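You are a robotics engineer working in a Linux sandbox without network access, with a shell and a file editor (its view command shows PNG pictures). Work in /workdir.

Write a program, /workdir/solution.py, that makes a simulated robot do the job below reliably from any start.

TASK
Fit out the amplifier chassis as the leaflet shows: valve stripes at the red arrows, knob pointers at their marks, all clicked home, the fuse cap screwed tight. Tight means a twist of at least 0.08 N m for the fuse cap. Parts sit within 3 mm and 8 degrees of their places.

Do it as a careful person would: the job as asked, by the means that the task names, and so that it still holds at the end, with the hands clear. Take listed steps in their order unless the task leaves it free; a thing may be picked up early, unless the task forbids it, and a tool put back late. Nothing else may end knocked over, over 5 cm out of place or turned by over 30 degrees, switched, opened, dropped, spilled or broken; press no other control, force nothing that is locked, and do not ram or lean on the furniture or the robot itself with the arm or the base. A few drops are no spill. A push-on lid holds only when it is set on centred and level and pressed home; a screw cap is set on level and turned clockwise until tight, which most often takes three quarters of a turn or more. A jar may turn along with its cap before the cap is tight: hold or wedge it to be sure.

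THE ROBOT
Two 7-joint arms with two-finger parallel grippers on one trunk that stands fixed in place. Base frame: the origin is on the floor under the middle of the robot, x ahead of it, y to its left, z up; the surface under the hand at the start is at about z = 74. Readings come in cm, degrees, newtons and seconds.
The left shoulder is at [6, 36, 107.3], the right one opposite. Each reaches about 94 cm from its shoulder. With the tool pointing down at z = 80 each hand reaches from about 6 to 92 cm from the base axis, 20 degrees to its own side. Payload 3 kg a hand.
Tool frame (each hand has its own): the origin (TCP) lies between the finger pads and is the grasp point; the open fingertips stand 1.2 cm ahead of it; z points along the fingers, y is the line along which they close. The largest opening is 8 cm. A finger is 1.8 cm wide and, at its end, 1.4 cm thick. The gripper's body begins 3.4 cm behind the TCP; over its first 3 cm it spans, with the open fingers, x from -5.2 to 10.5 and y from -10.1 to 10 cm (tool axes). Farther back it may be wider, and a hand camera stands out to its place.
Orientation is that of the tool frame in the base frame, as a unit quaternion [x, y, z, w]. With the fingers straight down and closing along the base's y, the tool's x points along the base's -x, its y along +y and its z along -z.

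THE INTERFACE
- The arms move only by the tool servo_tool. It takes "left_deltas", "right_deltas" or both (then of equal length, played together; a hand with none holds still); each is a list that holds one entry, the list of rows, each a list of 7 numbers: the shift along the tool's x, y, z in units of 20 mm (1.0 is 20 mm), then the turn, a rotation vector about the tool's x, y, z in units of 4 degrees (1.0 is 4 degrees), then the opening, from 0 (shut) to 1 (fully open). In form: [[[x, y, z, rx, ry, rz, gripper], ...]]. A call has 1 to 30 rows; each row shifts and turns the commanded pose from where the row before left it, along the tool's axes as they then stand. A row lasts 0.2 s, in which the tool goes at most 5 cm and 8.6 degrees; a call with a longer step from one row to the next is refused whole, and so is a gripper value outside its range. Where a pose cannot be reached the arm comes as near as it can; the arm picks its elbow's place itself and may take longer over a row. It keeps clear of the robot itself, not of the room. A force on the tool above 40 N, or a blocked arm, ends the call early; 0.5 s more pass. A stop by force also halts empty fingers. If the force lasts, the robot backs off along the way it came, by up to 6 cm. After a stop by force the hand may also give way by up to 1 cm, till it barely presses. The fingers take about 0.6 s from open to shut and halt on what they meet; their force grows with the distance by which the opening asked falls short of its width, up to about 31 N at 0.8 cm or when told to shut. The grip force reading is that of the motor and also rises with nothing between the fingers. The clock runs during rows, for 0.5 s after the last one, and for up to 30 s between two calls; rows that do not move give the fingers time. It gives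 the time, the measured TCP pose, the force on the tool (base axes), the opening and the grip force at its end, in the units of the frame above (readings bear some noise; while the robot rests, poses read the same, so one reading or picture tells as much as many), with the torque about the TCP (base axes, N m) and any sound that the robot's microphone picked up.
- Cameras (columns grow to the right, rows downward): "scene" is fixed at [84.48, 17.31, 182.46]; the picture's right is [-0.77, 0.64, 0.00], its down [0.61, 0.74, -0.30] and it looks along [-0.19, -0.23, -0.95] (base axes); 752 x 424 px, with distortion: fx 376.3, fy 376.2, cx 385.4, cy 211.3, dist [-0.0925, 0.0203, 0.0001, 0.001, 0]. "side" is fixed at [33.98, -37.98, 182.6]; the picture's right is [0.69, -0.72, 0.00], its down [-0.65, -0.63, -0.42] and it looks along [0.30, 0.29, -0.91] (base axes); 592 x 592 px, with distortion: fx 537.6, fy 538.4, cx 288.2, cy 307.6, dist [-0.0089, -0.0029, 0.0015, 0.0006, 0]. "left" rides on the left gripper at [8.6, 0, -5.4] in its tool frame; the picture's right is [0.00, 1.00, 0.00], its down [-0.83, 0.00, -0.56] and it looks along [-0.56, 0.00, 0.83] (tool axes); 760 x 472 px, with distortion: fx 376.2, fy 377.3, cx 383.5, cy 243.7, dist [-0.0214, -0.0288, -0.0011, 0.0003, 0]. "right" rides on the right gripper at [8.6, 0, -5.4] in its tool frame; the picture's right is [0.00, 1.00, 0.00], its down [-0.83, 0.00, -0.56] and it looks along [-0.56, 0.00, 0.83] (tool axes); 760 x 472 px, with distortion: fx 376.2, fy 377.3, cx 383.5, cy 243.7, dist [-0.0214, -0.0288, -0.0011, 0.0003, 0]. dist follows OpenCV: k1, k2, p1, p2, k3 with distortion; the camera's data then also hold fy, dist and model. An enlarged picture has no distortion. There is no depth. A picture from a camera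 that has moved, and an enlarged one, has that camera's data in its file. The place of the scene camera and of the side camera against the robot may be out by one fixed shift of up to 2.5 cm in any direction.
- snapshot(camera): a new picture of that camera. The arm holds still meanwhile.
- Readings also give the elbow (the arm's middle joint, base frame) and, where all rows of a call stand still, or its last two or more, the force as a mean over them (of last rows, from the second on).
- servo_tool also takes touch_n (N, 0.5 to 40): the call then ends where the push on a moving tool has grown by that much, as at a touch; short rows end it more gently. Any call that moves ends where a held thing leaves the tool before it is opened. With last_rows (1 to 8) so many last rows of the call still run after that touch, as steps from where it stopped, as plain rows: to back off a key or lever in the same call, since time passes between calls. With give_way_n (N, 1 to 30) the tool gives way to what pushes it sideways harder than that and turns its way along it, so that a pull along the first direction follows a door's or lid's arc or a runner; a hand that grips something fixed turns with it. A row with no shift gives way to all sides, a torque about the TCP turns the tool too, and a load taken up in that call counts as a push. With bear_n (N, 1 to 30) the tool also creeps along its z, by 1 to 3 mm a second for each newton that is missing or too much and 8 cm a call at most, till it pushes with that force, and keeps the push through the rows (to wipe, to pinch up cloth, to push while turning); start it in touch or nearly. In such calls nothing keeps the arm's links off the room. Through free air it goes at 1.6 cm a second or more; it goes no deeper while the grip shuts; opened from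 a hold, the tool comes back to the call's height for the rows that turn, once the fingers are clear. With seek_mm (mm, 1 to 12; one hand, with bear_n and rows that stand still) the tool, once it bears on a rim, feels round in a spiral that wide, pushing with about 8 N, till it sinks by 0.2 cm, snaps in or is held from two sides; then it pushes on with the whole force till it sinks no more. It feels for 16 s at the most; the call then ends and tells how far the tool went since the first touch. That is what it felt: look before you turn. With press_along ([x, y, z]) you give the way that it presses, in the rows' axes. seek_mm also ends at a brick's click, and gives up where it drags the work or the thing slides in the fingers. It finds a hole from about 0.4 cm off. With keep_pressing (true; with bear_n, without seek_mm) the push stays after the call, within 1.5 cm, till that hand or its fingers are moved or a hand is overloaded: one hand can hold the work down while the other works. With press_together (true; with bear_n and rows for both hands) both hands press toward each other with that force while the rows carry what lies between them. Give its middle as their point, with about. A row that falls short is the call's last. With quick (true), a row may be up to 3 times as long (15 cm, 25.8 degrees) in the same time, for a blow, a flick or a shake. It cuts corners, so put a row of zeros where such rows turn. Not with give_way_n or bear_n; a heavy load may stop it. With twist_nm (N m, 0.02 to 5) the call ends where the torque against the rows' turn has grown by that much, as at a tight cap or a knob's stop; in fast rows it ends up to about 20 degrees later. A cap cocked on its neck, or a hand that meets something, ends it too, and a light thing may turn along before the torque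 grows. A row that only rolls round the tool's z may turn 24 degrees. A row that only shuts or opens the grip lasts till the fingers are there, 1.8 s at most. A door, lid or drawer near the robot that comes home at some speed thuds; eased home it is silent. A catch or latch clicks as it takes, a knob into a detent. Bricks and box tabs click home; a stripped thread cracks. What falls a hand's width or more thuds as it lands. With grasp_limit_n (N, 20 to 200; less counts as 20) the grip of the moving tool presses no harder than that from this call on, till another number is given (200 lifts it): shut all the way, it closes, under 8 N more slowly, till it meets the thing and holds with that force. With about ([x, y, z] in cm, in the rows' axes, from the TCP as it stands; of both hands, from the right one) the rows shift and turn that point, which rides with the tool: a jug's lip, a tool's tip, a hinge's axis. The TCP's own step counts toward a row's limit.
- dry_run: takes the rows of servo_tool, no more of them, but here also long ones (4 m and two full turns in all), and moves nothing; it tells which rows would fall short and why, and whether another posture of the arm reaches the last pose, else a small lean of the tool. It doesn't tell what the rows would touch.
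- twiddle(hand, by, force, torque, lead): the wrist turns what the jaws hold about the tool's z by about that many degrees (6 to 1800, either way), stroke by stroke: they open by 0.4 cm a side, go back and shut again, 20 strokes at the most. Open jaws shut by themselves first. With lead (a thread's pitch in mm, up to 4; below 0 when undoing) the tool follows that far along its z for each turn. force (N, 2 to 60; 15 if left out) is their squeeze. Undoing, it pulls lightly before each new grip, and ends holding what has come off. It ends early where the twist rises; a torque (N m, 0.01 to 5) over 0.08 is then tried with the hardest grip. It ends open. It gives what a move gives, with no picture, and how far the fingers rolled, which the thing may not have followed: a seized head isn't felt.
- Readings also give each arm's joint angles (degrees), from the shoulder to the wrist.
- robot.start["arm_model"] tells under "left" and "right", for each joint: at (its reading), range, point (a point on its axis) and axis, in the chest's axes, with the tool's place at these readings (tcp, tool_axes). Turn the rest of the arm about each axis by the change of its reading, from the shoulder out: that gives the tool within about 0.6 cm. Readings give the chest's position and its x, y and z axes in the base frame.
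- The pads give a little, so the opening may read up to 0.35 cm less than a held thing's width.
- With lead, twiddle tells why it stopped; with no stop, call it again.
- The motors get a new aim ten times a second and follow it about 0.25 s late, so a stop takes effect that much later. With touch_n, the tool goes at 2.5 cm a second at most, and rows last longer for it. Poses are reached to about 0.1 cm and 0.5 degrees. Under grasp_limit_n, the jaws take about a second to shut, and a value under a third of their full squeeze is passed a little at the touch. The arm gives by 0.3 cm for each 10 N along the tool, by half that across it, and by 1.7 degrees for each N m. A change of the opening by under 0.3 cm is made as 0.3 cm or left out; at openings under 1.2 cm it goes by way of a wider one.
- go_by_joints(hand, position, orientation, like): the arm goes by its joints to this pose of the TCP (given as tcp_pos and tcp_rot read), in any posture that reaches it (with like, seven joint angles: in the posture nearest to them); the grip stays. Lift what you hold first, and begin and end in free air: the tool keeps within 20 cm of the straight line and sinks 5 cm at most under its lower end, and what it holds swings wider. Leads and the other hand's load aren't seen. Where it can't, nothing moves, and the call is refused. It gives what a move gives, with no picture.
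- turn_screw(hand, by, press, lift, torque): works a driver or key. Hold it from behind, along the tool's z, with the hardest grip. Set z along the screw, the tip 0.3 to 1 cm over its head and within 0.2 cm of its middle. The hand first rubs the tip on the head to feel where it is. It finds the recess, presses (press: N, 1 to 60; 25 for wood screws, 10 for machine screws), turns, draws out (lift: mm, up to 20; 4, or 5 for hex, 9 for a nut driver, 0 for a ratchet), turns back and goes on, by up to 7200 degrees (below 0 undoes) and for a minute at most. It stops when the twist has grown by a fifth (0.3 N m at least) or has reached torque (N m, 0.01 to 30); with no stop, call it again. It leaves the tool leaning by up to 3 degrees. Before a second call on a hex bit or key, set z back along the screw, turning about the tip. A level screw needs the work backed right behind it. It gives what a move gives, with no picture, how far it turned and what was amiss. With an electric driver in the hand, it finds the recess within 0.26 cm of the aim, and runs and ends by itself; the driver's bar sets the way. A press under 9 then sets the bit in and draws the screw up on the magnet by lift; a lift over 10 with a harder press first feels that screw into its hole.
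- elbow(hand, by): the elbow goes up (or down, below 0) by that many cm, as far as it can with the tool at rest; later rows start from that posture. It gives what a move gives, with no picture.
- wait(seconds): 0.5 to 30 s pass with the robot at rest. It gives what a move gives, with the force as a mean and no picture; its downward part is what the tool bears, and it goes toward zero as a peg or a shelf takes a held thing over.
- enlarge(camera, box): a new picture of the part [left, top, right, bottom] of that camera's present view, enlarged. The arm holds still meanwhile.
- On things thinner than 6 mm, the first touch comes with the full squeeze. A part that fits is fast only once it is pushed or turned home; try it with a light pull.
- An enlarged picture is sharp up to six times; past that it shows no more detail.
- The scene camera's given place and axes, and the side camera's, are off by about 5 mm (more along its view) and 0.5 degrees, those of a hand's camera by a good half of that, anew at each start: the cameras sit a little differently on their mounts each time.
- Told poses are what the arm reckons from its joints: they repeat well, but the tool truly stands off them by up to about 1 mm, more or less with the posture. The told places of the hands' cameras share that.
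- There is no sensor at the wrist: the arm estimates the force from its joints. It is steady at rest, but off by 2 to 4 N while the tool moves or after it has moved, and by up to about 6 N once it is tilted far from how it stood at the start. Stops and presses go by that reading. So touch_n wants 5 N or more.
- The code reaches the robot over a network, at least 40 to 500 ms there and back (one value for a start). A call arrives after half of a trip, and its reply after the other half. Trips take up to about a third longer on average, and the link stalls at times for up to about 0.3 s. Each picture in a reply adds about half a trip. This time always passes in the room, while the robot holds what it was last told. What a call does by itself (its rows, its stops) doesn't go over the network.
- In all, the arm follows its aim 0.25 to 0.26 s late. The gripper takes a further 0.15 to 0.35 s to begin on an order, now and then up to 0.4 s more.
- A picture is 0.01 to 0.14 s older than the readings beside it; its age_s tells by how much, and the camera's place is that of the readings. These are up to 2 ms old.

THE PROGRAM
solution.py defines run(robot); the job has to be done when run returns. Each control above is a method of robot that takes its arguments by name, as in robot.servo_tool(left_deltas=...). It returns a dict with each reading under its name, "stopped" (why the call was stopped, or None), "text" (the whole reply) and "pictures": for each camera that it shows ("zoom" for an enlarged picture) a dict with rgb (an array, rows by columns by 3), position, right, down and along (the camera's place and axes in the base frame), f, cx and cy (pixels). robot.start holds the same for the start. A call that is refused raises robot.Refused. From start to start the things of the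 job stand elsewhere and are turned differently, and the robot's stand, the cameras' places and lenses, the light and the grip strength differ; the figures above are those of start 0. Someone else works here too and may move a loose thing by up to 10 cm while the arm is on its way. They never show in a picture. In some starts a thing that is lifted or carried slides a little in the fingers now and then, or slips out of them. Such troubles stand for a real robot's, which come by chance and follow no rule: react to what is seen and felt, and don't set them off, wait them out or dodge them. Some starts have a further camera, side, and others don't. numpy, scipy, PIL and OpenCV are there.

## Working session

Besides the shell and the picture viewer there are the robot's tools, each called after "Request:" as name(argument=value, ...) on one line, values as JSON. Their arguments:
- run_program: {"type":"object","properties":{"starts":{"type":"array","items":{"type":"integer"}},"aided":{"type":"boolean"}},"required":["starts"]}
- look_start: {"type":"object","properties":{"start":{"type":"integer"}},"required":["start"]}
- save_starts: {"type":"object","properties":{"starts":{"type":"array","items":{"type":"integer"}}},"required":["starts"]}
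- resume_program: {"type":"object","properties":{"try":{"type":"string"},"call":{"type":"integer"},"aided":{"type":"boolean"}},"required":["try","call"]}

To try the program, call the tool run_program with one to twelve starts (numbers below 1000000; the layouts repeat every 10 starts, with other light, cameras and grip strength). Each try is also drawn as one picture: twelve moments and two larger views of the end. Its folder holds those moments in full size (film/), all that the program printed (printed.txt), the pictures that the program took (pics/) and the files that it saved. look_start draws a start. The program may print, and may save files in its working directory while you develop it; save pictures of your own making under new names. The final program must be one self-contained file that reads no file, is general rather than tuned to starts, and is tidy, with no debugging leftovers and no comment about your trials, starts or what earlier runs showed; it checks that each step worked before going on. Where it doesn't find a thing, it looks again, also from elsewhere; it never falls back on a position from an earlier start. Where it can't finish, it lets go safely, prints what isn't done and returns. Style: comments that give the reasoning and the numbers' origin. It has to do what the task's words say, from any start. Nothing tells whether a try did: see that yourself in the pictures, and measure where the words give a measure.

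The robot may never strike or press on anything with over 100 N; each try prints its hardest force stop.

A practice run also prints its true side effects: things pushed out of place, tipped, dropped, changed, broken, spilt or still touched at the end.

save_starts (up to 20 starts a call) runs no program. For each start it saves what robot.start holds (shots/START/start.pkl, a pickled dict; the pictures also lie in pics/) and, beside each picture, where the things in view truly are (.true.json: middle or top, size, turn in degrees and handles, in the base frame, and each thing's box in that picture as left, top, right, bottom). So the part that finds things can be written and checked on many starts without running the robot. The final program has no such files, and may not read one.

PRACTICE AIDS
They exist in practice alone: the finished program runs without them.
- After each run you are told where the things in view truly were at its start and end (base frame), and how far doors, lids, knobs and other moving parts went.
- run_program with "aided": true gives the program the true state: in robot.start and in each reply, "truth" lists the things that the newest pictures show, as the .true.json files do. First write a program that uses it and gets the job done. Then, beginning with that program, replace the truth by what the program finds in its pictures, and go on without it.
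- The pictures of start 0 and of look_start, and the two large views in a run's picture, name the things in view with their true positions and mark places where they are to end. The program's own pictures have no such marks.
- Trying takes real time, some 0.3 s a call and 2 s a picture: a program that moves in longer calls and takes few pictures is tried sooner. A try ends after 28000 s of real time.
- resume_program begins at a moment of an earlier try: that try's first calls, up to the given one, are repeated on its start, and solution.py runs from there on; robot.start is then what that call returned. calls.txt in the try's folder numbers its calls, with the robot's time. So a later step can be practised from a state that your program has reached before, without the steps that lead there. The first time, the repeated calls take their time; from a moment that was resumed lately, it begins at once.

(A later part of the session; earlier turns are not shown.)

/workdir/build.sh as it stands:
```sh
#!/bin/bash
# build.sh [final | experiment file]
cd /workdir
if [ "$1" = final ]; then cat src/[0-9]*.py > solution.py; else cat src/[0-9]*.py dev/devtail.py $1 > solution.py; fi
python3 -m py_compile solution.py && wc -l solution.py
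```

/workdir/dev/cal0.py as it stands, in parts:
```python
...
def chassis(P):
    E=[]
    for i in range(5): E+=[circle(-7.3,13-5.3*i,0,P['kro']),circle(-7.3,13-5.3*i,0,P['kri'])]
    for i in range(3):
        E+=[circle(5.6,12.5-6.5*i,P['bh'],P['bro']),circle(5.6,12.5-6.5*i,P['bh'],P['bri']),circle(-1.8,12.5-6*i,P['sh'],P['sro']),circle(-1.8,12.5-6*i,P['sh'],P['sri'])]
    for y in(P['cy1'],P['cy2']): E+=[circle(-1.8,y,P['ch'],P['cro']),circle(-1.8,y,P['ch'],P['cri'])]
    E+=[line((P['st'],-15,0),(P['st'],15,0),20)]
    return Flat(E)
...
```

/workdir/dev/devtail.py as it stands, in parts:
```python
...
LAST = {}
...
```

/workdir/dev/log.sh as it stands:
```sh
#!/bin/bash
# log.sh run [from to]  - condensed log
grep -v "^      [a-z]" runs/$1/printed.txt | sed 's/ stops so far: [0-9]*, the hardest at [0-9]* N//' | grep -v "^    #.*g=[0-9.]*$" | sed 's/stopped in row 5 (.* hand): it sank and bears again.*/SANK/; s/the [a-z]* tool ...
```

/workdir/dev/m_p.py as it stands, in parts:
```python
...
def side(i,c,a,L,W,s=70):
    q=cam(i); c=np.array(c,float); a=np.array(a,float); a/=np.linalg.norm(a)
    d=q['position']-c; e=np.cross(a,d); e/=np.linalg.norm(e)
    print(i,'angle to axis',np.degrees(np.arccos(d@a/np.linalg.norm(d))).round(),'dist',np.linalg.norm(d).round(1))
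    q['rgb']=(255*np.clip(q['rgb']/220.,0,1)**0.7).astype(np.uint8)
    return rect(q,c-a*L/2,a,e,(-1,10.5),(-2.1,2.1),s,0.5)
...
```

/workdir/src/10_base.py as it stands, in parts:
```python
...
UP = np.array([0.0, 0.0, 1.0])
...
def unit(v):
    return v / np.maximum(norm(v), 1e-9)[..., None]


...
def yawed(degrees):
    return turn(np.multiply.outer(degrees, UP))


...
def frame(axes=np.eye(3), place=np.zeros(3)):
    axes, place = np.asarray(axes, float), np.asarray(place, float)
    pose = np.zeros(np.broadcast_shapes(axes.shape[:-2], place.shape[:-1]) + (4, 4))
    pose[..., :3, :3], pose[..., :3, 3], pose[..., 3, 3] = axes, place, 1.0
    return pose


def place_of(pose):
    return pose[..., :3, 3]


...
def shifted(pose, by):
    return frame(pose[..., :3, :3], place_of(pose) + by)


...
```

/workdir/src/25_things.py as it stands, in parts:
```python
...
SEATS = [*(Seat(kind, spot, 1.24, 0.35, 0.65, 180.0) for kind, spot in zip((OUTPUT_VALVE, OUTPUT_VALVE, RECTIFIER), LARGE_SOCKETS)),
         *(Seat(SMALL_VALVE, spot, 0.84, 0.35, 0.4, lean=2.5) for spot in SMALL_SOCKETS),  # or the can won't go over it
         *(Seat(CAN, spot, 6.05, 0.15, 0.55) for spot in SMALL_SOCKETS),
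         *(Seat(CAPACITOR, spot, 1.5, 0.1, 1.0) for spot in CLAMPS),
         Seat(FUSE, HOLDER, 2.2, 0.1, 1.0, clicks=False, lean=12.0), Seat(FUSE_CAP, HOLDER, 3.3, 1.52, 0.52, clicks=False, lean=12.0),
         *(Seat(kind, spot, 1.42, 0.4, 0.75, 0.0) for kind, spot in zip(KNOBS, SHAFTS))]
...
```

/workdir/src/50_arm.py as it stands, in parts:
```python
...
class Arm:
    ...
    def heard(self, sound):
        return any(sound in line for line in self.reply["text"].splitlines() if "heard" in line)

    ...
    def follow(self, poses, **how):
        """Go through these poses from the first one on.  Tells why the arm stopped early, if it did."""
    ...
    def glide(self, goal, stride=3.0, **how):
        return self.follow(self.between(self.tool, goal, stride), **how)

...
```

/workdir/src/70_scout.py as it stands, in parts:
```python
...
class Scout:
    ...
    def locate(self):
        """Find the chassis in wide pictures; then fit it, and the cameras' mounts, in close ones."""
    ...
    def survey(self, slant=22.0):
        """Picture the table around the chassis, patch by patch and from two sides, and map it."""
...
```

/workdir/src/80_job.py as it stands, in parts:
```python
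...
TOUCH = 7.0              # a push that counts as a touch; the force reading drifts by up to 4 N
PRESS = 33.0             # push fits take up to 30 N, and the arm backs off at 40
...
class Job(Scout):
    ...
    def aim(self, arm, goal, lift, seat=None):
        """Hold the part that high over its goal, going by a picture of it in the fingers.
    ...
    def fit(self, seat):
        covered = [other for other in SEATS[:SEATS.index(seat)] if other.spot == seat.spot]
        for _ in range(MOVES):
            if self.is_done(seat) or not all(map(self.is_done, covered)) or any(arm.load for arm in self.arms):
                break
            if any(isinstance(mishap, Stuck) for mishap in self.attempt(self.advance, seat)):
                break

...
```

```bash
cd /workdir; for s in 13 19 15 11 14; do echo "--- $s"; W=190 dev/log.sh 017_start$s | awk '/press #/{printf "%s%s ", ($4=="True"?"OK":""), $6; next} /^ #/{next} /chassis #/{next} /hover|gripped/{next} {print ""; print}' | grep -v '^$' | cut -c1-200 | head -${N:-46}; done
```

```text
--- 13
 unwind #81 left [-64.3, -27.0, 82.0, 122.4, 31.9, 64.1, -72.5]
found 18 #85 t=183 real=207 chassis [76.58 -1. 79.41] tilt 0.1/117 spin 0.1 holders 3
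=== 0 output valve #85 t=183 real=207
 study #85-89 output valve views 2 score 0.74 [85.09 28.98 79.9 ] tilt 0.0/166 spin -154.5 marked True moved [ 0.03 -0.05 0. ] | [85.0, 29.0, 79.7] tilt 0 yaw -65.0
 move #89 left cost 2.9 lean 8/8 w 2.8 op 4.8 from [85.08 28.98 83.05] to [82.16 11.51 87.55] SEAT 
 held #97 score 0.70 shift [0.02 0.08 0.02] spin -0.0 at [82.13 11.52 86.59] | [82.1, 11.5, 86.5] tilt 1 yaw -91.0
0.73 0.77 0.75 0.77 0.80 0.78 0.78 1.08 1.07 1.06 1.07 1.07 1.08 1.07 0.78 0.80 0.80 
Trouble: the output valve didn't go into its seat.
 held #150 score 0.70 shift [ 0.02 -0.03 0.02] spin 0.0 at [85.11 21.95 81.5 ] | [85.0, 21.9, 81.2] tilt 2 yaw -51.0
 study #153-157 output valve views 2 score 0.73 [85.03 21.95 79.91] tilt 0.0/99 spin -139.2 marked True moved [-0.11 0.03 -0.02] | [84.9, 21.8, 79.7] tilt 0 yaw -50.0
 move #157 left cost 2.7 lean 15/15 w 2.8 op 4.8 from [85.03 21.95 83.06] to [82.18 11.52 87.55] SEAT 
 held #165 score 0.69 shift [0.01 0.08 0.01] spin -0.0 at [82.26 11.6 86.69] | [82.2, 11.5, 86.5] tilt 0 yaw -91.0
0.76 0.81 0.75 0.77 0.75 0.72 0.69 1.03 0.71 0.70 0.67 0.73 0.69 0.68 0.70 0.67 0.69 
Trouble: the output valve didn't go into its seat.
 held #218 score 0.72 shift [ 0. -0.03 -0. ] spin 0.0 at [85.15 21.98 81.41] | [85.1, 21.9, 81.4] tilt 2 yaw -65.0
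 study #221-225 output valve views 2 score 0.71 [85.04 21.96 79.91] tilt 0.0/155 spin -153.8 marked True moved [-0.14 -0.01 0.07] | [85.0, 22.0, 79.7] tilt 0 yaw -64.0
 move #225 left cost 2.6 lean 15/15 w 2.8 op 4.8 from [85.04 21.96 83.06] to [82.18 11.52 87.55] SEAT 
 held #233 score 0.84 shift [-0.01 0.06 0. ] spin -0.0 at [82.3 11.5 86.64] | [82.3, 11.4, 86.5] tilt 0 yaw -90.0
0.80 0.78 0.84 0.74 0.80 0.81 0.84 0.78 0.76 0.77 0.79 0.80 0.84 1.07 1.08 1.07 1.08 
Trouble: the output valve didn't go into its seat.
 held #286 score 0.78 shift [-0. -0.01 0.01] spin 0.0 at [85.09 22.01 81.37] | [85.1, 21.9, 81.2] tilt 0 yaw -69.0
 study #289-293 output valve views 2 score 0.76 [85.19 21.94 79.91] tilt 0.0/-178 spin -158.9 marked True moved [ 0.09 -0.07 -0.01] | [85.1, 21.9, 79.7] tilt 0 yaw -69.0
 move #293 left cost 2.6 lean 15/15 w 2.8 op 4.8 from [85.19 21.94 83.06] to [82.19 11.5 87.55] SEAT 
 held #301 score 0.80 shift [0.01 0.05 0.02] spin -0.0 at [82.26 11.5 86.58] | [82.2, 11.4, 86.4] tilt 0 yaw -90.0
0.77 0.74 0.76 0.79 0.73 0.78 0.81 0.73 0.70 0.70 0.99 0.99 1.02 1.02 1.05 1.02 0.70 
Trouble: the output valve didn't go into its seat.
 held #354 score 0.82 shift [ 0.01 -0.07 -0. ] spin -0.0 at [85.07 22.02 81.33] | [85.0, 22.0, 81.3] tilt 2 yaw -69.0
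 study #357-361 output valve views 2 score 0.80 [84.99 22.01 79.91] tilt 0.0/163 spin -158.8 marked True moved [-0.13 -0.03 0.07] | [84.9, 22.0, 79.7] tilt 0 yaw -69.0
 move #361 left cost 2.6 lean 15/15 w 2.8 op 4.8 from [84.99 22.01 83.06] to [82.2 11.51 87.55] SEAT 
 held #369 score 0.81 shift [-0.02 0.05 -0.01] spin 0.0 at [82.21 11.48 86.66] | [82.2, 11.4, 86.5] tilt 0 yaw -90.0
0.75 0.77 0.77 0.80 0.98 0.73 0.83 1.06 1.03 1.04 1.04 1.03 0.72 1.22 0.90 0.94 0.95 
Trouble: the output valve didn't go into its seat.
 held #422 score 0.84 shift [ 0.03 -0.01 0.02] spin -0.0 at [85.1 22.03 81.36] | [85.0, 22.0, 81.1] tilt 3 yaw -68.0
 study #425-429 output valve views 2 score 0.78 [85. 22.06 79.9 ] tilt 0.0/168 spin -158.1 marked True moved [-0.15 0.01 -0.18] | [84.9, 22.0, 79.7] tilt 0 yaw -68.0
 move #429 left cost 2.6 lean 15/15 w 2.8 op 4.8 from [85. 22.06 83.05] to [82.21 11.49 87.55] SEAT 
 held #437 score 0.82 shift [0. 0.04 0.01] spin 0.0 at [82.23 11.48 86.61] | [82.2, 11.4, 86.5] tilt 0 yaw -90.0
0.85 0.99 0.79 0.83 0.78 0.72 0.82 0.94 0.77 0.70 0.74 0.80 1.03 1.04 1.03 1.03 1.02 
Trouble: the output valve didn't go into its seat.
 held #490 score 0.81 shift [-0.02 -0.05 -0.01] spin -0.0 at [85.11 21.99 81.29] | [85.1, 21.9, 81.2] tilt 1 yaw -69.0
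 study #493-499 output valve views 3 score 0.73 [85.14 21.98 79.9 ] tilt 0.0/137 spin -158.5 marked True moved [ 0.05 -0.05 -0.91] | [85.1, 21.9, 79.7] tilt 0 yaw -69.0
 move #499 left cost 2.6 lean 15/15 w 2.8 op 4.8 from [85.14 21.98 83.05] to [82.21 11.49 87.55] SEAT 
 held #507 score 0.85 shift [-0.02 0.06 -0.01] spin -0.0 at [82.23 11.56 86.57] | [82.2, 11.5, 86.5] tilt 1 yaw -90.0
0.75 0.75 0.74 0.73 0.75 0.71 0.76 0.74 0.72 0.72 0.72 0.69 0.69 0.98 0.99 0.97 0.97 
Trouble: the output valve didn't go into its seat.
 held #560 score 0.83 shift [-0.03 -0.03 -0.02] spin 0.0 at [85.15 22. 81.38] | [85.2, 21.9, 81.3] tilt 0 yaw -69.0
 study #563-567 output valve views 2 score 0.75 [85.17 21.96 79.9 ] tilt 0.0/177 spin -158.8 marked True moved [ 0.03 -0.04 0.08] | [85.2, 21.9, 79.7] tilt 0 yaw -69.0
--- 19
 unwind #76 left [-124.8, 40.4, 128.1, 144.3, -32.8, 65.4, -20.2]
found 18 #84 t=176 real=183 chassis [ 71.64 -11.13 79.41] tilt 0.1/-115 spin 0.1 holders 3
=== 0 output valve #84 t=176 real=183
 study #84-91 output valve views 3 score 0.67 [80.11 18.93 79.89] tilt 0.0/134 spin -154.7 marked True moved [-0.02 -0.03 0. ] | [80.0, 19.0, 79.7] tilt 0 yaw -65.0
 move #91 left cost 1.9 lean 8/7 w 2.8 op 4.8 from [80.11 18.93 83.04] to [77.2 1.37 87.59] SEAT 
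 held #99 score 0.82 shift [0.01 0.07 0.02] spin -0.0 at [77.22 1.39 86.65] | [77.1, 1.4, 86.5] tilt 0 yaw -90.0
0.91 0.69 0.67 0.72 0.70 0.73 0.68 0.98 1.00 0.96 0.98 0.97 OK-0.11 
 study #141-143 output valve views 2 score 0.83 [77.13 1.41 84.43] tilt 0.0/-167 spin 179.5 marked True moved [0.05 0.04 0.11] off seat [-0.09 0.03 -0. ] | [77.0, 1.5, 84.3] tilt 1 yaw -91.0
=== 1 output valve #143 t=310 real=304
 study #143-150 output valve views 3 score 0.72 [80.09 11.94 79.89] tilt 0.0/153 spin 160.9 marked True moved [-0.01 -0.04 0. ] | [80.0, 12.0, 79.7] tilt 0 yaw -110.0
 move #150 left cost 4.5 lean 15/15 w 2.8 op 4.8 from [80.09 11.94 83.04] to [77.23 -5.13 87.58] SEAT 
 held #158 score 0.58 shift [0.01 0.04 0.02] spin 0.0 at [77.35 -5.11 86.54] | [77.2, -5.1, 86.4] tilt 1 yaw -91.0
0.71 1.05 0.93 0.76 0.77 OK-0.08 
 study #179-184 output valve views 2 score 0.74 [77.21 -5.15 84.42] tilt 0.0/-173 spin 178.5 marked True moved [-0. -0.01 0.08] off seat [-0.03 -0.03 -0. ] | [77.1, -5.1, 84.3] tilt 1 yaw -9
=== 2 rectifier valve #184 t=399 real=375
 unwind #184 right [161.1, -52.8, -123.5, 81.0, -38.9, 54.9, -20.3]
 study #184-192 rectifier valve views 2 score 0.80 [80.08 25.93 79.09] tilt 0.0/-6 spin -143.7 marked True moved [-0.05 -0.04 0. ] | [80.0, 26.0, 78.9] tilt 0 yaw -55.0
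 move #192 left cost 11.3 lean 7/8 w 2.8 op 4.8 from [80.08 25.93 81.44] to [50. 0. 80.31] 
 held #200 score 0.83 shift [-0.03 0.03 -0.02] spin 0.0 at [50.03 0.03 79.42] | [50.0, 0.0, 79.4] tilt 0 yaw 19.0
 study #203-215 rectifier valve views 5 score 0.79 [50.08 0.03 77.96] tilt 0.0/-23 spin -71.2 marked True moved [ 0.03 -0.06 0.05] | [50.0, 0.0, 77.8] tilt 0 yaw 18.0
 move #215 right cost 1.6 lean 0/0 w 2.8 op 4.8 from [50.08 0.03 80.31] to [ 77.26 -11.62 85.97] SEAT 
 held #223 score 0.80 shift [-0. -0.05 -0.01] spin 0.0 at [ 77.31 -11.56 85.88] | [77.2, -11.4, 85.8] tilt 1 yaw -90.0
0.77 0.84 0.70 OK-0.09 
 study #238-242 rectifier valve views 3 score 0.63 [ 77.28 -11.66 83.62] tilt 0.0/66 spin -179.4 marked True moved [ 0.07 -0.09 0.08] off seat [-0. -0.05 0. ] | [77.1, -11.5, 83.5] tilt 1 ya
=== 3 small valve #242 t=546 real=469
 study #242-248 small valve views 2 score 0.85 [71.08 25.97 78.23] tilt 0.0/33 spin 179.8 moved [-0.01 -0. 0. ] | [71.0, 26.0, 78.1] tilt 0 yaw -90.0
 move #248 left cost 2.0 lean 0/0 w 2.0 op 4.0 from [71.08 25.97 79.88] to [69.85 1.37 84.28] SEAT 
 held #256 score 0.85 shift [-0.01 0.05 -0.02] spin -0.0 at [69.73 1.41 84.52] | [69.7, 1.4, 84.4] tilt 1 yaw 180.0
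0.61 0.61 0.61 0.69 0.64 0.62 0.55 0.59 0.58 0.56 0.53 0.56 0.52 0.57 0.56 0.55 0.56 
Trouble: the small valve didn't go into its seat.
 held #309 score 0.75 shift [-0.01 0.02 -0.02] spin -0.0 at [71.11 11.86 79.68] | [71.1, 11.8, 79.7] tilt 1 yaw 168.0
 study #312-316 small valve views 2 score 0.88 [71.09 18.96 78.23] tilt 0.0/-67 spin 179.8 moved [-0.02 0.02 0. ] | [71.0, 19.0, 78.1] tilt 0 yaw -90.0
 move #316 left cost 1.7 lean 0/0 w 2.0 op 4.0 from [71.09 18.96 79.88] to [69.85 1.38 84.28] SEAT 
 held #324 score 0.86 shift [0.02 0.03 0.03] spin 0.0 at [69.9 1.4 84.43] | [69.9, 1.4, 84.3] tilt 0 yaw -99.0
0.67 0.60 0.56 0.52 0.52 0.61 0.65 0.57 0.55 0.55 0.54 0.54 0.51 0.54 0.54 0.47 0.50 
Trouble: the small valve didn't go into its seat.
 held #377 score 0.78 shift [-0.01 -0.02 -0.02] spin 0.0 at [71.15 19.01 79.82] | [71.0, 19.0, 79.8] tilt 5 yaw -88.0
Trouble: the small valve isn't where it was.
found 18 #395 t=812 real=731 chassis [ 71.68 -11.09 79.41] tilt 0.1/-115 spin 0.1 holders 3
 study #395-399 small valve views 2 score 0.84 [71.21 11.89 78.23] tilt 0.0/-41 spin 176.7 moved [ 0.03 -0.01 -0. ] | [71.1, 11.9, 78.1] tilt 0 yaw 168.0
 move #399 left cost 1.5 lean 0/0 w 2.0 op 4.0 from [71.21 11.89 79.88] to [69.85 1.4 84.28] SEAT 
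 held #407 score 0.86 shift [0.01 0.05 0.02] spin 0.0 at [69.84 1.44 84.46] | [69.8, 1.4, 84.4] tilt 0 yaw 141.0
0.71 0.55 0.70 0.55 0.54 0.59 0.66 0.56 0.54 0.52 0.48 0.47 0.47 0.51 0.50 0.50 0.51 
Trouble: the small valve didn't go into its seat.
 held #460 score 0.84 shift [-0.03 -0.02 -0.04] spin 0.0 at [71.03 11.92 79.77] | [71.0, 11.9, 79.8] tilt 0 yaw 172.0
 study #463-467 small valve views 2 score 0.83 [71.08 11.9 78.23] tilt 0.0/-40 spin -180.0 moved [ 0.02 -0.08 0.06] | [71.0, 11.9, 78.1] tilt 0 yaw 173.0
--- 15
found 18 #82 t=170 real=213 chassis [71.47 8.92 79.3 ] tilt 0.0/95 spin 0.0 holders 3
=== 0 output valve #82 t=170 real=213
 unwind #82 left [-97.0, -39.2, 89.7, 99.4, 40.6, 81.4, -28.4]
 study #82-89 output valve views 2 score 0.81 [79.95 38.92 79.84] tilt 0.0/117 spin -155.0 marked True moved [0.04 0.01 0. ] | [80.0, 39.0, 79.7] tilt 0 yaw -65.0
 move #89 left cost 0.7 lean 0/0 w 2.8 op 4.8 from [79.95 38.92 82.99] to [77.07 21.42 87.45] SEAT 
 held #97 score 0.88 shift [0.01 0.04 0.01] spin -0.0 at [77.22 21.4 86.45] | [77.3, 21.4, 86.4] tilt 1 yaw -90.0
0.77 0.75 0.73 0.73 0.75 0.75 0.74 OK-0.08 
 study #124-126 output valve views 2 score 0.90 [77.09 21.38 84.29] tilt 0.0/-44 spin 178.8 marked True moved [-0.09 -0.02 0.04] off seat [ 0.04 -0.02 -0. ] | [77.2, 21.4, 84.3] tilt 1 yaw -
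=== 1 output valve #126 t=284 real=300
 study #126-133 output valve views 3 score 0.63 [84.64 32.97 76.35] tilt 91.9/-90 spin 0.2 moved [-0.25 -0.03 -0.01] | [84.7, 33.0, 76.3] tilt 92 yaw -169.0
 move #133 left cost 43.1 lean 2/0 w 2.8 op 3.6 from [84.64 32.92 77.65] to [ 59.4 -10.4 77.68] 
Trouble: the output valve slipped out of the fingers.
 unwind #144 right [147.6, -31.6, -112.9, 97.1, -23.2, 66.4, -51.1]
found 18 #153 t=358 real=341 chassis [71.46 8.9 79.3 ] tilt 0.0/95 spin 0.0 holders 3
 study #153-160 output valve views 3 score 0.69 [65.88 0.78 80.85] tilt 92.1/-94 spin -4.1 moved [0.01 0.02 0.03] | [65.9, 0.8, 80.9] tilt 92 yaw 177.0
 move #160 right cost 30.3 lean 41/52 w 2.8 op 4.8 from [65.47 -2.34 81.94] to [ 60.39 -11.54 82.55] 
 held #169 score 0.84 shift [-0.02 0.02 -0.02] spin 0.0 at [ 59.62 -10.53 81. ] | [59.7, -10.5, 81.0] tilt 1 yaw 19.0
 study #172-176 output valve views 2 score 0.86 [ 59.8 -10.67 79.45] tilt 0.0/-176 spin -70.7 marked True moved [ 0.09 -0.06 0.04] | [59.8, -10.6, 79.4] tilt 0 yaw 19.0
 move #176 left cost 1.3 lean 0/0 w 2.8 op 4.8 from [ 59.8 -10.67 81.6 ] to [77.05 14.91 86.45] SEAT 
 held #186 score 0.80 shift [-0.03 -0.03 -0.02] spin 0.0 at [77.11 14.82 86.38] | [77.1, 14.7, 86.4] tilt 0 yaw -91.0
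0.72 0.94 0.70 0.72 0.69 0.71 0.70 0.99 0.99 0.98 0.74 0.72 OK-0.08 
 study #228-230 output valve views 2 score 0.88 [76.94 14.82 84.3 ] tilt 0.0/-169 spin 179.0 marked True moved [ 0.01 -0.05 0.06] off seat [-0.1 -0.08 -0. ] | [77.0, 14.8, 84.3] tilt 2 yaw -
=== 2 rectifier valve #230 t=521 real=482
 study #230-234 rectifier valve views 2 score 0.90 [79.93 45.92 79.04] tilt 0.0/161 spin -144.9 marked True moved [0.03 0.02 0.01] | [80.0, 46.0, 78.9] tilt 0 yaw -55.0
 move #234 left cost 1.8 lean 0/0 w 2.8 op 4.8 from [79.93 45.92 81.39] to [77.04 8.4 85.85] SEAT 
 held #242 score 0.78 shift [-0.02 -0.03 -0.01] spin -0.0 at [76.81 8.42 85.77] | [76.9, 8.4, 85.7] tilt 1 yaw -90.0
1.00 0.85 0.80 0.79 0.76 OK0.01 
 study #263-265 rectifier valve views 2 score 0.73 [76.97 8.35 83.5 ] tilt 0.0/-131 spin 179.8 marked True moved [-0. -0.04 -0.03] off seat [-0.07 -0.03 -0. ] | [77.1, 8.4, 83.5] tilt 1 yaw 
=== 3 small valve #265 t=588 real=550
 study #265-269 small valve views 2 score 0.92 [70.92 38.9 78.16] tilt 0.0/-165 spin 0.0 moved [0.01 0. 0. ] | [71.0, 39.0, 78.1] tilt 0 yaw -90.0
 move #269 left cost 1.7 lean 0/0 w 2.0 op 4.0 from [70.92 38.9 79.81] to [69.63 21.38 84.15] SEAT 
 held #277 score 0.93 shift [ 0.01 -0.06 0.02] spin 0.0 at [69.49 21.3 84.31] | [69.6, 21.3, 84.3] tilt 1 yaw 0.0
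0.70 0.54 0.57 0.57 0.57 0.69 0.62 0.61 0.58 0.60 0.55 0.54 0.61 0.59 0.58 0.58 0.59 
Trouble: the small valve didn't go into its seat.
 held #330 score 0.92 shift [-0. 0.03 -0.01] spin 0.0 at [71.04 31.82 79.75] | [71.1, 31.8, 79.8] tilt 0 yaw -72.0
 study #333-337 small valve views 2 score 0.92 [70.92 45.94 78.16] tilt 0.0/165 spin 0.0 moved [0.01 0.03 0. ] | [71.0, 46.0, 78.1] tilt 0 yaw -90.0
 move #337 left cost 2.0 lean 0/0 w 2.0 op 4.0 from [70.92 45.94 79.81] to [69.65 21.39 84.15] SEAT 
 held #345 score 0.92 shift [ 0. -0.08 0.01] spin -0.0 at [69.63 21.36 84.29] | [69.8, 21.3, 84.3] tilt 0 yaw -90.0
0.74 0.75 0.59 0.62 0.60 0.62 0.75 0.67 0.68 0.61 0.63 0.62 0.63 0.65 0.65 0.65 0.65 
Trouble: the small valve didn't go into its seat.
 held #398 score 0.88 shift [0.02 0.04 0.03] spin -0.0 at [71.01 38.91 79.61] | [71.1, 39.0, 79.6] tilt 0 yaw 7.0
 study #401-405 small valve views 2 score 0.91 [70.94 31.87 78.16] tilt 0.0/145 spin 19.1 moved [-0.09 0.01 -0.58] | [71.0, 31.9, 78.1] tilt 0 yaw -73.0
 move #405 left cost 1.5 lean 0/0 w 2.0 op 4.0 from [70.94 31.87 79.81] to [69.64 21.39 84.15] SEAT 
 held #413 score 0.92 shift [ 0. -0.06 -0. ] spin -0.0 at [69.57 21.35 84.32] | [69.7, 21.3, 84.3] tilt 0 yaw -93.0
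0.69 0.71 0.71 0.57 0.56 0.68 0.70 0.62 0.62 0.63 0.54 0.53 0.55 0.57 0.58 0.59 0.58 
Trouble: the small valve didn't go into its seat.
--- 11
 unwind #41 right [100.0, 18.3, -102.0, 124.1, 19.2, 59.9, 32.9]
 unwind #74 left [-64.6, 18.2, 85.3, 117.7, -19.7, 60.6, -30.2]
found 18 #86 t=178 real=211 chassis [ 66.51 -11.12 79.43] tilt 0.0/-82 spin 0.1 holders 3
=== 0 output valve #86 t=178 real=211
 study #86-92 output valve views 3 score 0.62 [74.95 18.95 79.95] tilt 0.0/126 spin -155.1 marked True moved [-0.05 0.04 0. ] | [75.0, 19.0, 79.7] tilt 0 yaw -65.0
 move #92 left cost 0.7 lean 0/0 w 2.8 op 4.8 from [74.95 18.95 82.1 ] to [72.1 1.38 86.59] SEAT 
Trouble: the output valve slipped out of the fingers.
found 17 #107 t=254 real=249 chassis [ 66.51 -11.12 79.43] tilt 0.0/-82 spin 0.1 holders 3
 study #107-111 output valve views 2 score 0.77 [66.7 13.78 77.77] tilt 91.4/174 spin -107.5 moved [-0.07 0.04 0.02] | [66.7, 13.8, 77.5] tilt 93 yaw 85.0
 move #111 right cost 22.5 lean 31/60 w 2.8 op 4.8 from [63.37 14.16 78.03] to [55.23 9.09 82.93] 
 held #122 score 0.87 shift [ 0. 0. -0.] spin 0.0 at [55.4 8.8 81.04] | [55.4, 8.7, 80.8] tilt 1 yaw 176.0
 study #125-133 output valve views 3 score 0.82 [55.36 8.62 79.58] tilt 0.0/-104 spin 92.3 marked True moved [ 0.02 -0.14 -0.18] | [55.3, 8.8, 79.4] tilt 0 yaw 176.0
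 move #133 left cost 0.9 lean 0/0 w 2.8 op 4.8 from [55.36 8.62 82.73] to [72.1 1.38 87.59] SEAT 
 unwind #133 left [128.4, -56.9, -98.8, 122.7, -52.0, 55.0, -48.0]
 held #145 score 0.83 shift [-0. -0.06 0. ] spin -0.0 at [72.01 1.34 86.7 ] | [72.0, 1.4, 86.6] tilt 1 yaw -97.0
0.73 0.75 0.77 0.83 0.79 0.79 0.77 1.06 1.08 1.06 1.05 1.08 0.80 0.84 0.79 0.85 0.81 
Trouble: the output valve didn't go into its seat.
 held #198 score 0.71 shift [0.02 0. 0.01] spin 0.0 at [75.13 11.86 81.48] | [75.3, 11.8, 81.3] tilt 2 yaw 174.0
Trouble: the output valve isn't where it was.
found 17 #215 t=479 real=422 chassis [ 66.49 -11.14 79.43] tilt 0.0/-82 spin 0.1 holders 3
 study #215-219 output valve views 2 score 0.73 [70. 11.47 77.85] tilt 92.2/-176 spin 97.1 moved [-0.07 0.05 0.04] | [70.0, 11.5, 77.6] tilt 93 yaw 77.0
 move #219 right cost 29.3 lean 34/60 w 2.8 op 4.8 from [66.1 11.42 78.9 ] to [54.62 9.73 83.43] 
 unwind #220 left [121.5, 45.1, -146.0, 151.7, 24.6, 69.9, -41.9]
 held #233 score 0.78 shift [0.01 0.01 0.02] spin 0.0 at [55.43 8.68 81.01] | [55.4, 8.6, 80.7] tilt 1 yaw -71.0
 study #236-240 output valve views 2 score 0.80 [55.41 8.57 79.58] tilt 0.0/-83 spin -162.0 marked True moved [ 0.04 -0.15 -0.15] | [55.3, 8.7, 79.4] tilt 0 yaw -72.0
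 move #240 left cost 0.9 lean 0/0 w 2.8 op 4.8 from [55.42 8.57 82.73] to [72.07 1.37 87.59] SEAT 
 held #250 score 0.80 shift [-0. -0.05 -0. ] spin -0.0 at [72.05 1.41 86.68] | [72.1, 1.5, 86.6] tilt 1 yaw -90.0
0.74 0.70 0.78 0.74 0.69 0.72 0.69 1.00 1.01 1.00 0.99 0.98 OK-0.08 
 study #292-294 output valve views 2 score 0.84 [71.97 1.37 84.44] tilt 0.0/-142 spin 179.2 marked True moved [0.01 0.08 0.08] off seat [-0.07 0.01 -0. ] | [72.0, 1.4, 84.3] tilt 1 yaw -90.0
=== 1 output valve #294 t=652 real=561
Trouble: no output valve is to be seen.
found 17 #355 t=769 real=652 chassis [ 66.46 -11.15 79.43] tilt 0.0/-82 spin 0.1 holders 3
Trouble: no output valve is to be seen.
 unwind #363 right [76.4, -29.1, -90.9, 116.2, -31.1, 65.3, -31.1]
found 17 #419 t=920 real=744 chassis [ 66.46 -11.15 79.43] tilt 0.0/-82 spin 0.1 holders 3
Trouble: no output valve is to be seen.
 unwind #458 right [77.5, -18.7, -95.5, 117.0, -19.7, 61.3, -38.8]
found 17 #482 t=1063 real=842 chassis [ 66.46 -11.15 79.43] tilt 0.0/-82 spin 0.1 holders 3
Trouble: no output valve is to be seen.
 unwind #502 right [92.2, 35.4, -99.7, 122.6, 37.0, 67.4, 20.1]
found 17 #545 t=1213 real=932 chassis [ 66.46 -11.15 79.43] tilt 0.0/-82 spin 0.1 holders 3
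Trouble: no output valve is to be seen.
 unwind #545 left [-87.5, -35.3, 99.5, 93.2, 35.8, 79.9, -21.6]
found 18 #609 t=1360 real=1032 chassis [ 66.46 -11.15 79.43] tilt 0.0/-82 spin 0.1 holders 3
 study #609-615 output valve views 2 score 0.79 [74.56 21.43 80.12] tilt 39.7/96 spin -164.5 marked True moved [-0.24 0.14 0.72] | [74.6, 21.4, 79.9] tilt 40 yaw -68.0
 move #615 left cost 11.4 lean 11/30 w 2.8 op 4.8 from [74.38 22.88 82.25] to [55.28 8.59 82.16] 
--- 14
 unwind #80 left [-73.9, -24.4, 100.5, 112.8, 28.3, 63.8, -60.2]
found 18 #85 t=180 real=173 chassis [ 76.41 -10.96 79.12] tilt 0.2/-95 spin -0.1 holders 3
=== 0 output valve #85 t=180 real=173
 study #85-89 output valve views 2 score 0.81 [84.91 19.02 79.6 ] tilt 0.0/172 spin -155.5 marked True moved [ 0.05 -0.03 0. ] | [85.0, 19.0, 79.7] tilt 0 yaw -65.0
 move #89 left cost 5.3 lean 15/15 w 2.8 op 4.8 from [84.8 19.07 83.24] to [81.96 1.59 87.8 ] SEAT 
 held #97 score 0.73 shift [ 0.03 -0.05 0.03] spin 0.0 at [81.92 1.47 86.39] | [82.1, 1.3, 86.5] tilt 1 yaw -90.0
0.68 0.70 0.66 OK-0.13 
 study #112-114 output valve views 2 score 0.81 [81.97 1.56 84.16] tilt 0.0/169 spin -179.5 marked True moved [-0.03 -0.1 0.12] off seat [-0.06 0.03 -0.01] | [82.1, 1.5, 84.2] tilt 0 yaw -89
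=== 1 output valve #114 t=270 real=238
 study #114-118 output valve views 2 score 0.85 [84.91 12.05 79.6 ] tilt 0.0/-164 spin 160.1 marked True moved [ 0.05 -0.01 0. ] | [85.0, 12.0, 79.7] tilt 0 yaw -110.0
 move #118 left cost 9.5 lean 23/22 w 2.8 op 4.8 from [84.82 12.22 83.22] to [81.86 -4.86 87.75] SEAT 
 held #126 score 0.70 shift [ 0.03 -0.03 0.02] spin 0.0 at [81.98 -5.06 86.33] | [82.0, -5.1, 86.4] tilt 1 yaw -90.0
0.71 1.02 0.92 0.66 0.67 0.70 0.66 0.98 0.98 0.99 0.96 0.99 1.00 0.99 0.72 0.75 0.70 
Trouble: the output valve didn't go into its seat.
 held #179 score 0.73 shift [ 0.01 -0.01 -0. ] spin 0.0 at [84.95 12. 81.13] | [85.0, 12.0, 81.4] tilt 2 yaw -92.0
 study #182-186 output valve views 2 score 0.83 [84.87 12.07 79.6 ] tilt 0.0/-115 spin 176.9 marked True moved [-0.13 0.08 0.05] | [85.0, 12.0, 79.7] tilt 0 yaw -93.0
 move #186 left cost 8.9 lean 22/22 w 2.8 op 4.8 from [84.73 12.2 83.22] to [81.86 -4.86 87.75] SEAT 
 held #194 score 0.68 shift [0.01 0.02 0.01] spin -0.0 at [82.06 -4.93 86.34] | [82.2, -5.1, 86.5] tilt 1 yaw -89.0
0.69 OK-0.12 
 study #203-209 output valve views 2 score 0.73 [82.01 -4.93 84.14] tilt 0.0/-169 spin 178.9 marked True moved [-0.07 0. 0.11] off seat [-0.03 0.03 -0.01] | [82.1, -5.0, 84.2] tilt 0 yaw -90
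=== 2 rectifier valve #209 t=450 real=397
 study #209-216 rectifier valve views 2 score 0.85 [84.92 26.03 78.8 ] tilt 0.0/-162 spin -145.4 marked True moved [0.02 0.01 0. ] | [85.0, 26.0, 78.9] tilt 0 yaw -55.0
 move #216 left cost 13.2 lean 15/15 w 2.8 op 4.8 from [84.92 26.03 81.15] to [52. 0. 80.02] 
 held #224 score 0.89 shift [ 0. -0.07 0. ] spin 0.0 at [51.9 0.01 79.18] | [51.9, -0.2, 79.3] tilt 0 yaw 10.0
 study #227-240 rectifier valve views 5 score 0.87 [51.88 -0.14 77.66] tilt 0.0/-108 spin -82.3 marked True moved [-0.07 -0.11 -0.02] | [51.9, -0.2, 77.8] tilt 0 yaw 10.0
 move #240 right cost 3.0 lean 8/8 w 2.8 op 4.8 from [51.88 -0.14 80.01] to [ 82.02 -11.47 85.67] SEAT 
 held #248 score 0.64 shift [-0.03 0.04 -0.03] spin 0.0 at [ 81.99 -11.33 85.46] | [82.1, -11.3, 85.6] tilt 1 yaw -87.0
0.70 0.71 0.70 0.74 0.70 0.75 0.73 1.00 0.99 0.99 1.02 0.99 0.74 0.66 0.77 0.86 0.69 
Trouble: the rectifier valve didn't go into its seat.
Trouble: there is no room to put down the rectifier valve.
Trouble: there is no room to put down the rectifier valve.
Trouble: there is no room to put down the rectifier valve.
SEAT FAILED 2
=== 3 small valve #299 t=642 real=559
SEAT FAILED 3
ABORTED
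RESULT ++---------------- troubles 4 t=642 real=559 calls=299
```

```bash
cd /workdir; cat > dev/x_press.py <<'EOF'


def experiment(robot):
    job = Job(robot); LAST['job'] = job
    job.locate(); job.survey()
    key = (round((job.bench.chassis[0, 3] - 66.5) / 5), round((job.bench.chassis[1, 3] + 11) / 5))
    todo = {(0, 2): [3, 6], (2, 0): [3, 6], (1, 2): [13, 17], (2, 2): [9, 11, 12], (1, 4): [15, 0]}[key]
    plain = Job.insert
    def insert(self, arm, goal, seat):
        mouth = seat.mouth - seat.depth
        trials = [(0, 0, 0, 'slant'), (0, 0, 0, 'straight')] + [(d * x, d * y, 0, 'slant') for d in (0.1, 0.2, 0.32) for x, y in ((1, 0), (-1, 0), (0, 1), (0, -1))]
        if seat.kind.mark: trials += [(0, 0, s, 'slant') for s in (4, -4, 8, -8, 14, -14)]
        trials += [(0.2, 0.1, 0, 'seek'), (-0.2, -0.1, 0, 'seek'), (0, 0, 0, 'straight'), (0.1, 0, 0, 'straight'), (-0.1, 0, 0, 'straight')]
        for dx, dy, spin, style in trials:
            if style != 'slant' and not seat.clicks: continue
            tool = self.aim(arm, goal @ frame(yawed(spin)), mouth + 1.3, seat); tool = shifted(tool, [dx, dy, 0])
            arm.glide(shifted(tool, (mouth + 0.45) * UP), 0.5)
            if mouth > 3:
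                arm.glide(shifted(tool, (mouth - 1.0) * UP), 0.11, touch_n=TOUCH) or arm.glide(shifted(tool, 1.3 * UP), 0.3, touch_n=TOUCH)
            if arm.tool[2, 3] - tool[2, 3] < 2.8: arm.glide(shifted(tool, -0.6 * UP), 0.11, touch_n=TOUCH)
            light, off, f0 = arm.tool[2, 3] - tool[2, 3], (place_of(arm.tool) - place_of(tool))[:2], arm.reply[arm.side + '_ft_force']
            snap = arm.heard('snap'); hard = None
            if seat.clicks and light < 1.25:
                inward = unit((arm.shoulder - place_of(tool)) * [1, 1, 0]) * (style == 'slant')
                if style == 'seek': arm.follow(np.array([arm.tool] * 6), bear_n=28.0, seek_mm=4.0, press_along=(arm.tool[:3, :3].T @ -UP).tolist())
                else: arm.glide(shifted(arm.tool, (1.7 + light) * (inward / 7.0 - UP)), 0.11, touch_n=PRESS)
                snap = snap or arm.heard('snap'); hard = round(arm.tool[2, 3] - tool[2, 3], 2)
            print(f'TRIAL {seat.kind.name[:8]} {arm.side[0]} d=({dx:.2f},{dy:.2f},{spin}) {style} light {light:.2f} off {off} F {f0} hard {hard} snap {snap} off {(place_of(arm.tool) - place_of(tool))[:2]} F {arm.reply[arm.side + "_ft_force"]}', flush=True)
            for _ in range(3):
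                if not arm.glide(frame(arm.tool[:3, :3], [*arm.tool[:2, 3], tool[2, 3] + mouth + 1.3]), 0.3): break
        seat.entered = 1.25
        plain(self, arm, goal, seat)
    Job.insert = insert
    for k in todo:
        job.fit(SEATS[k])
EOF
./build.sh dev/x_press.py
```

```text
2070 solution.py
```

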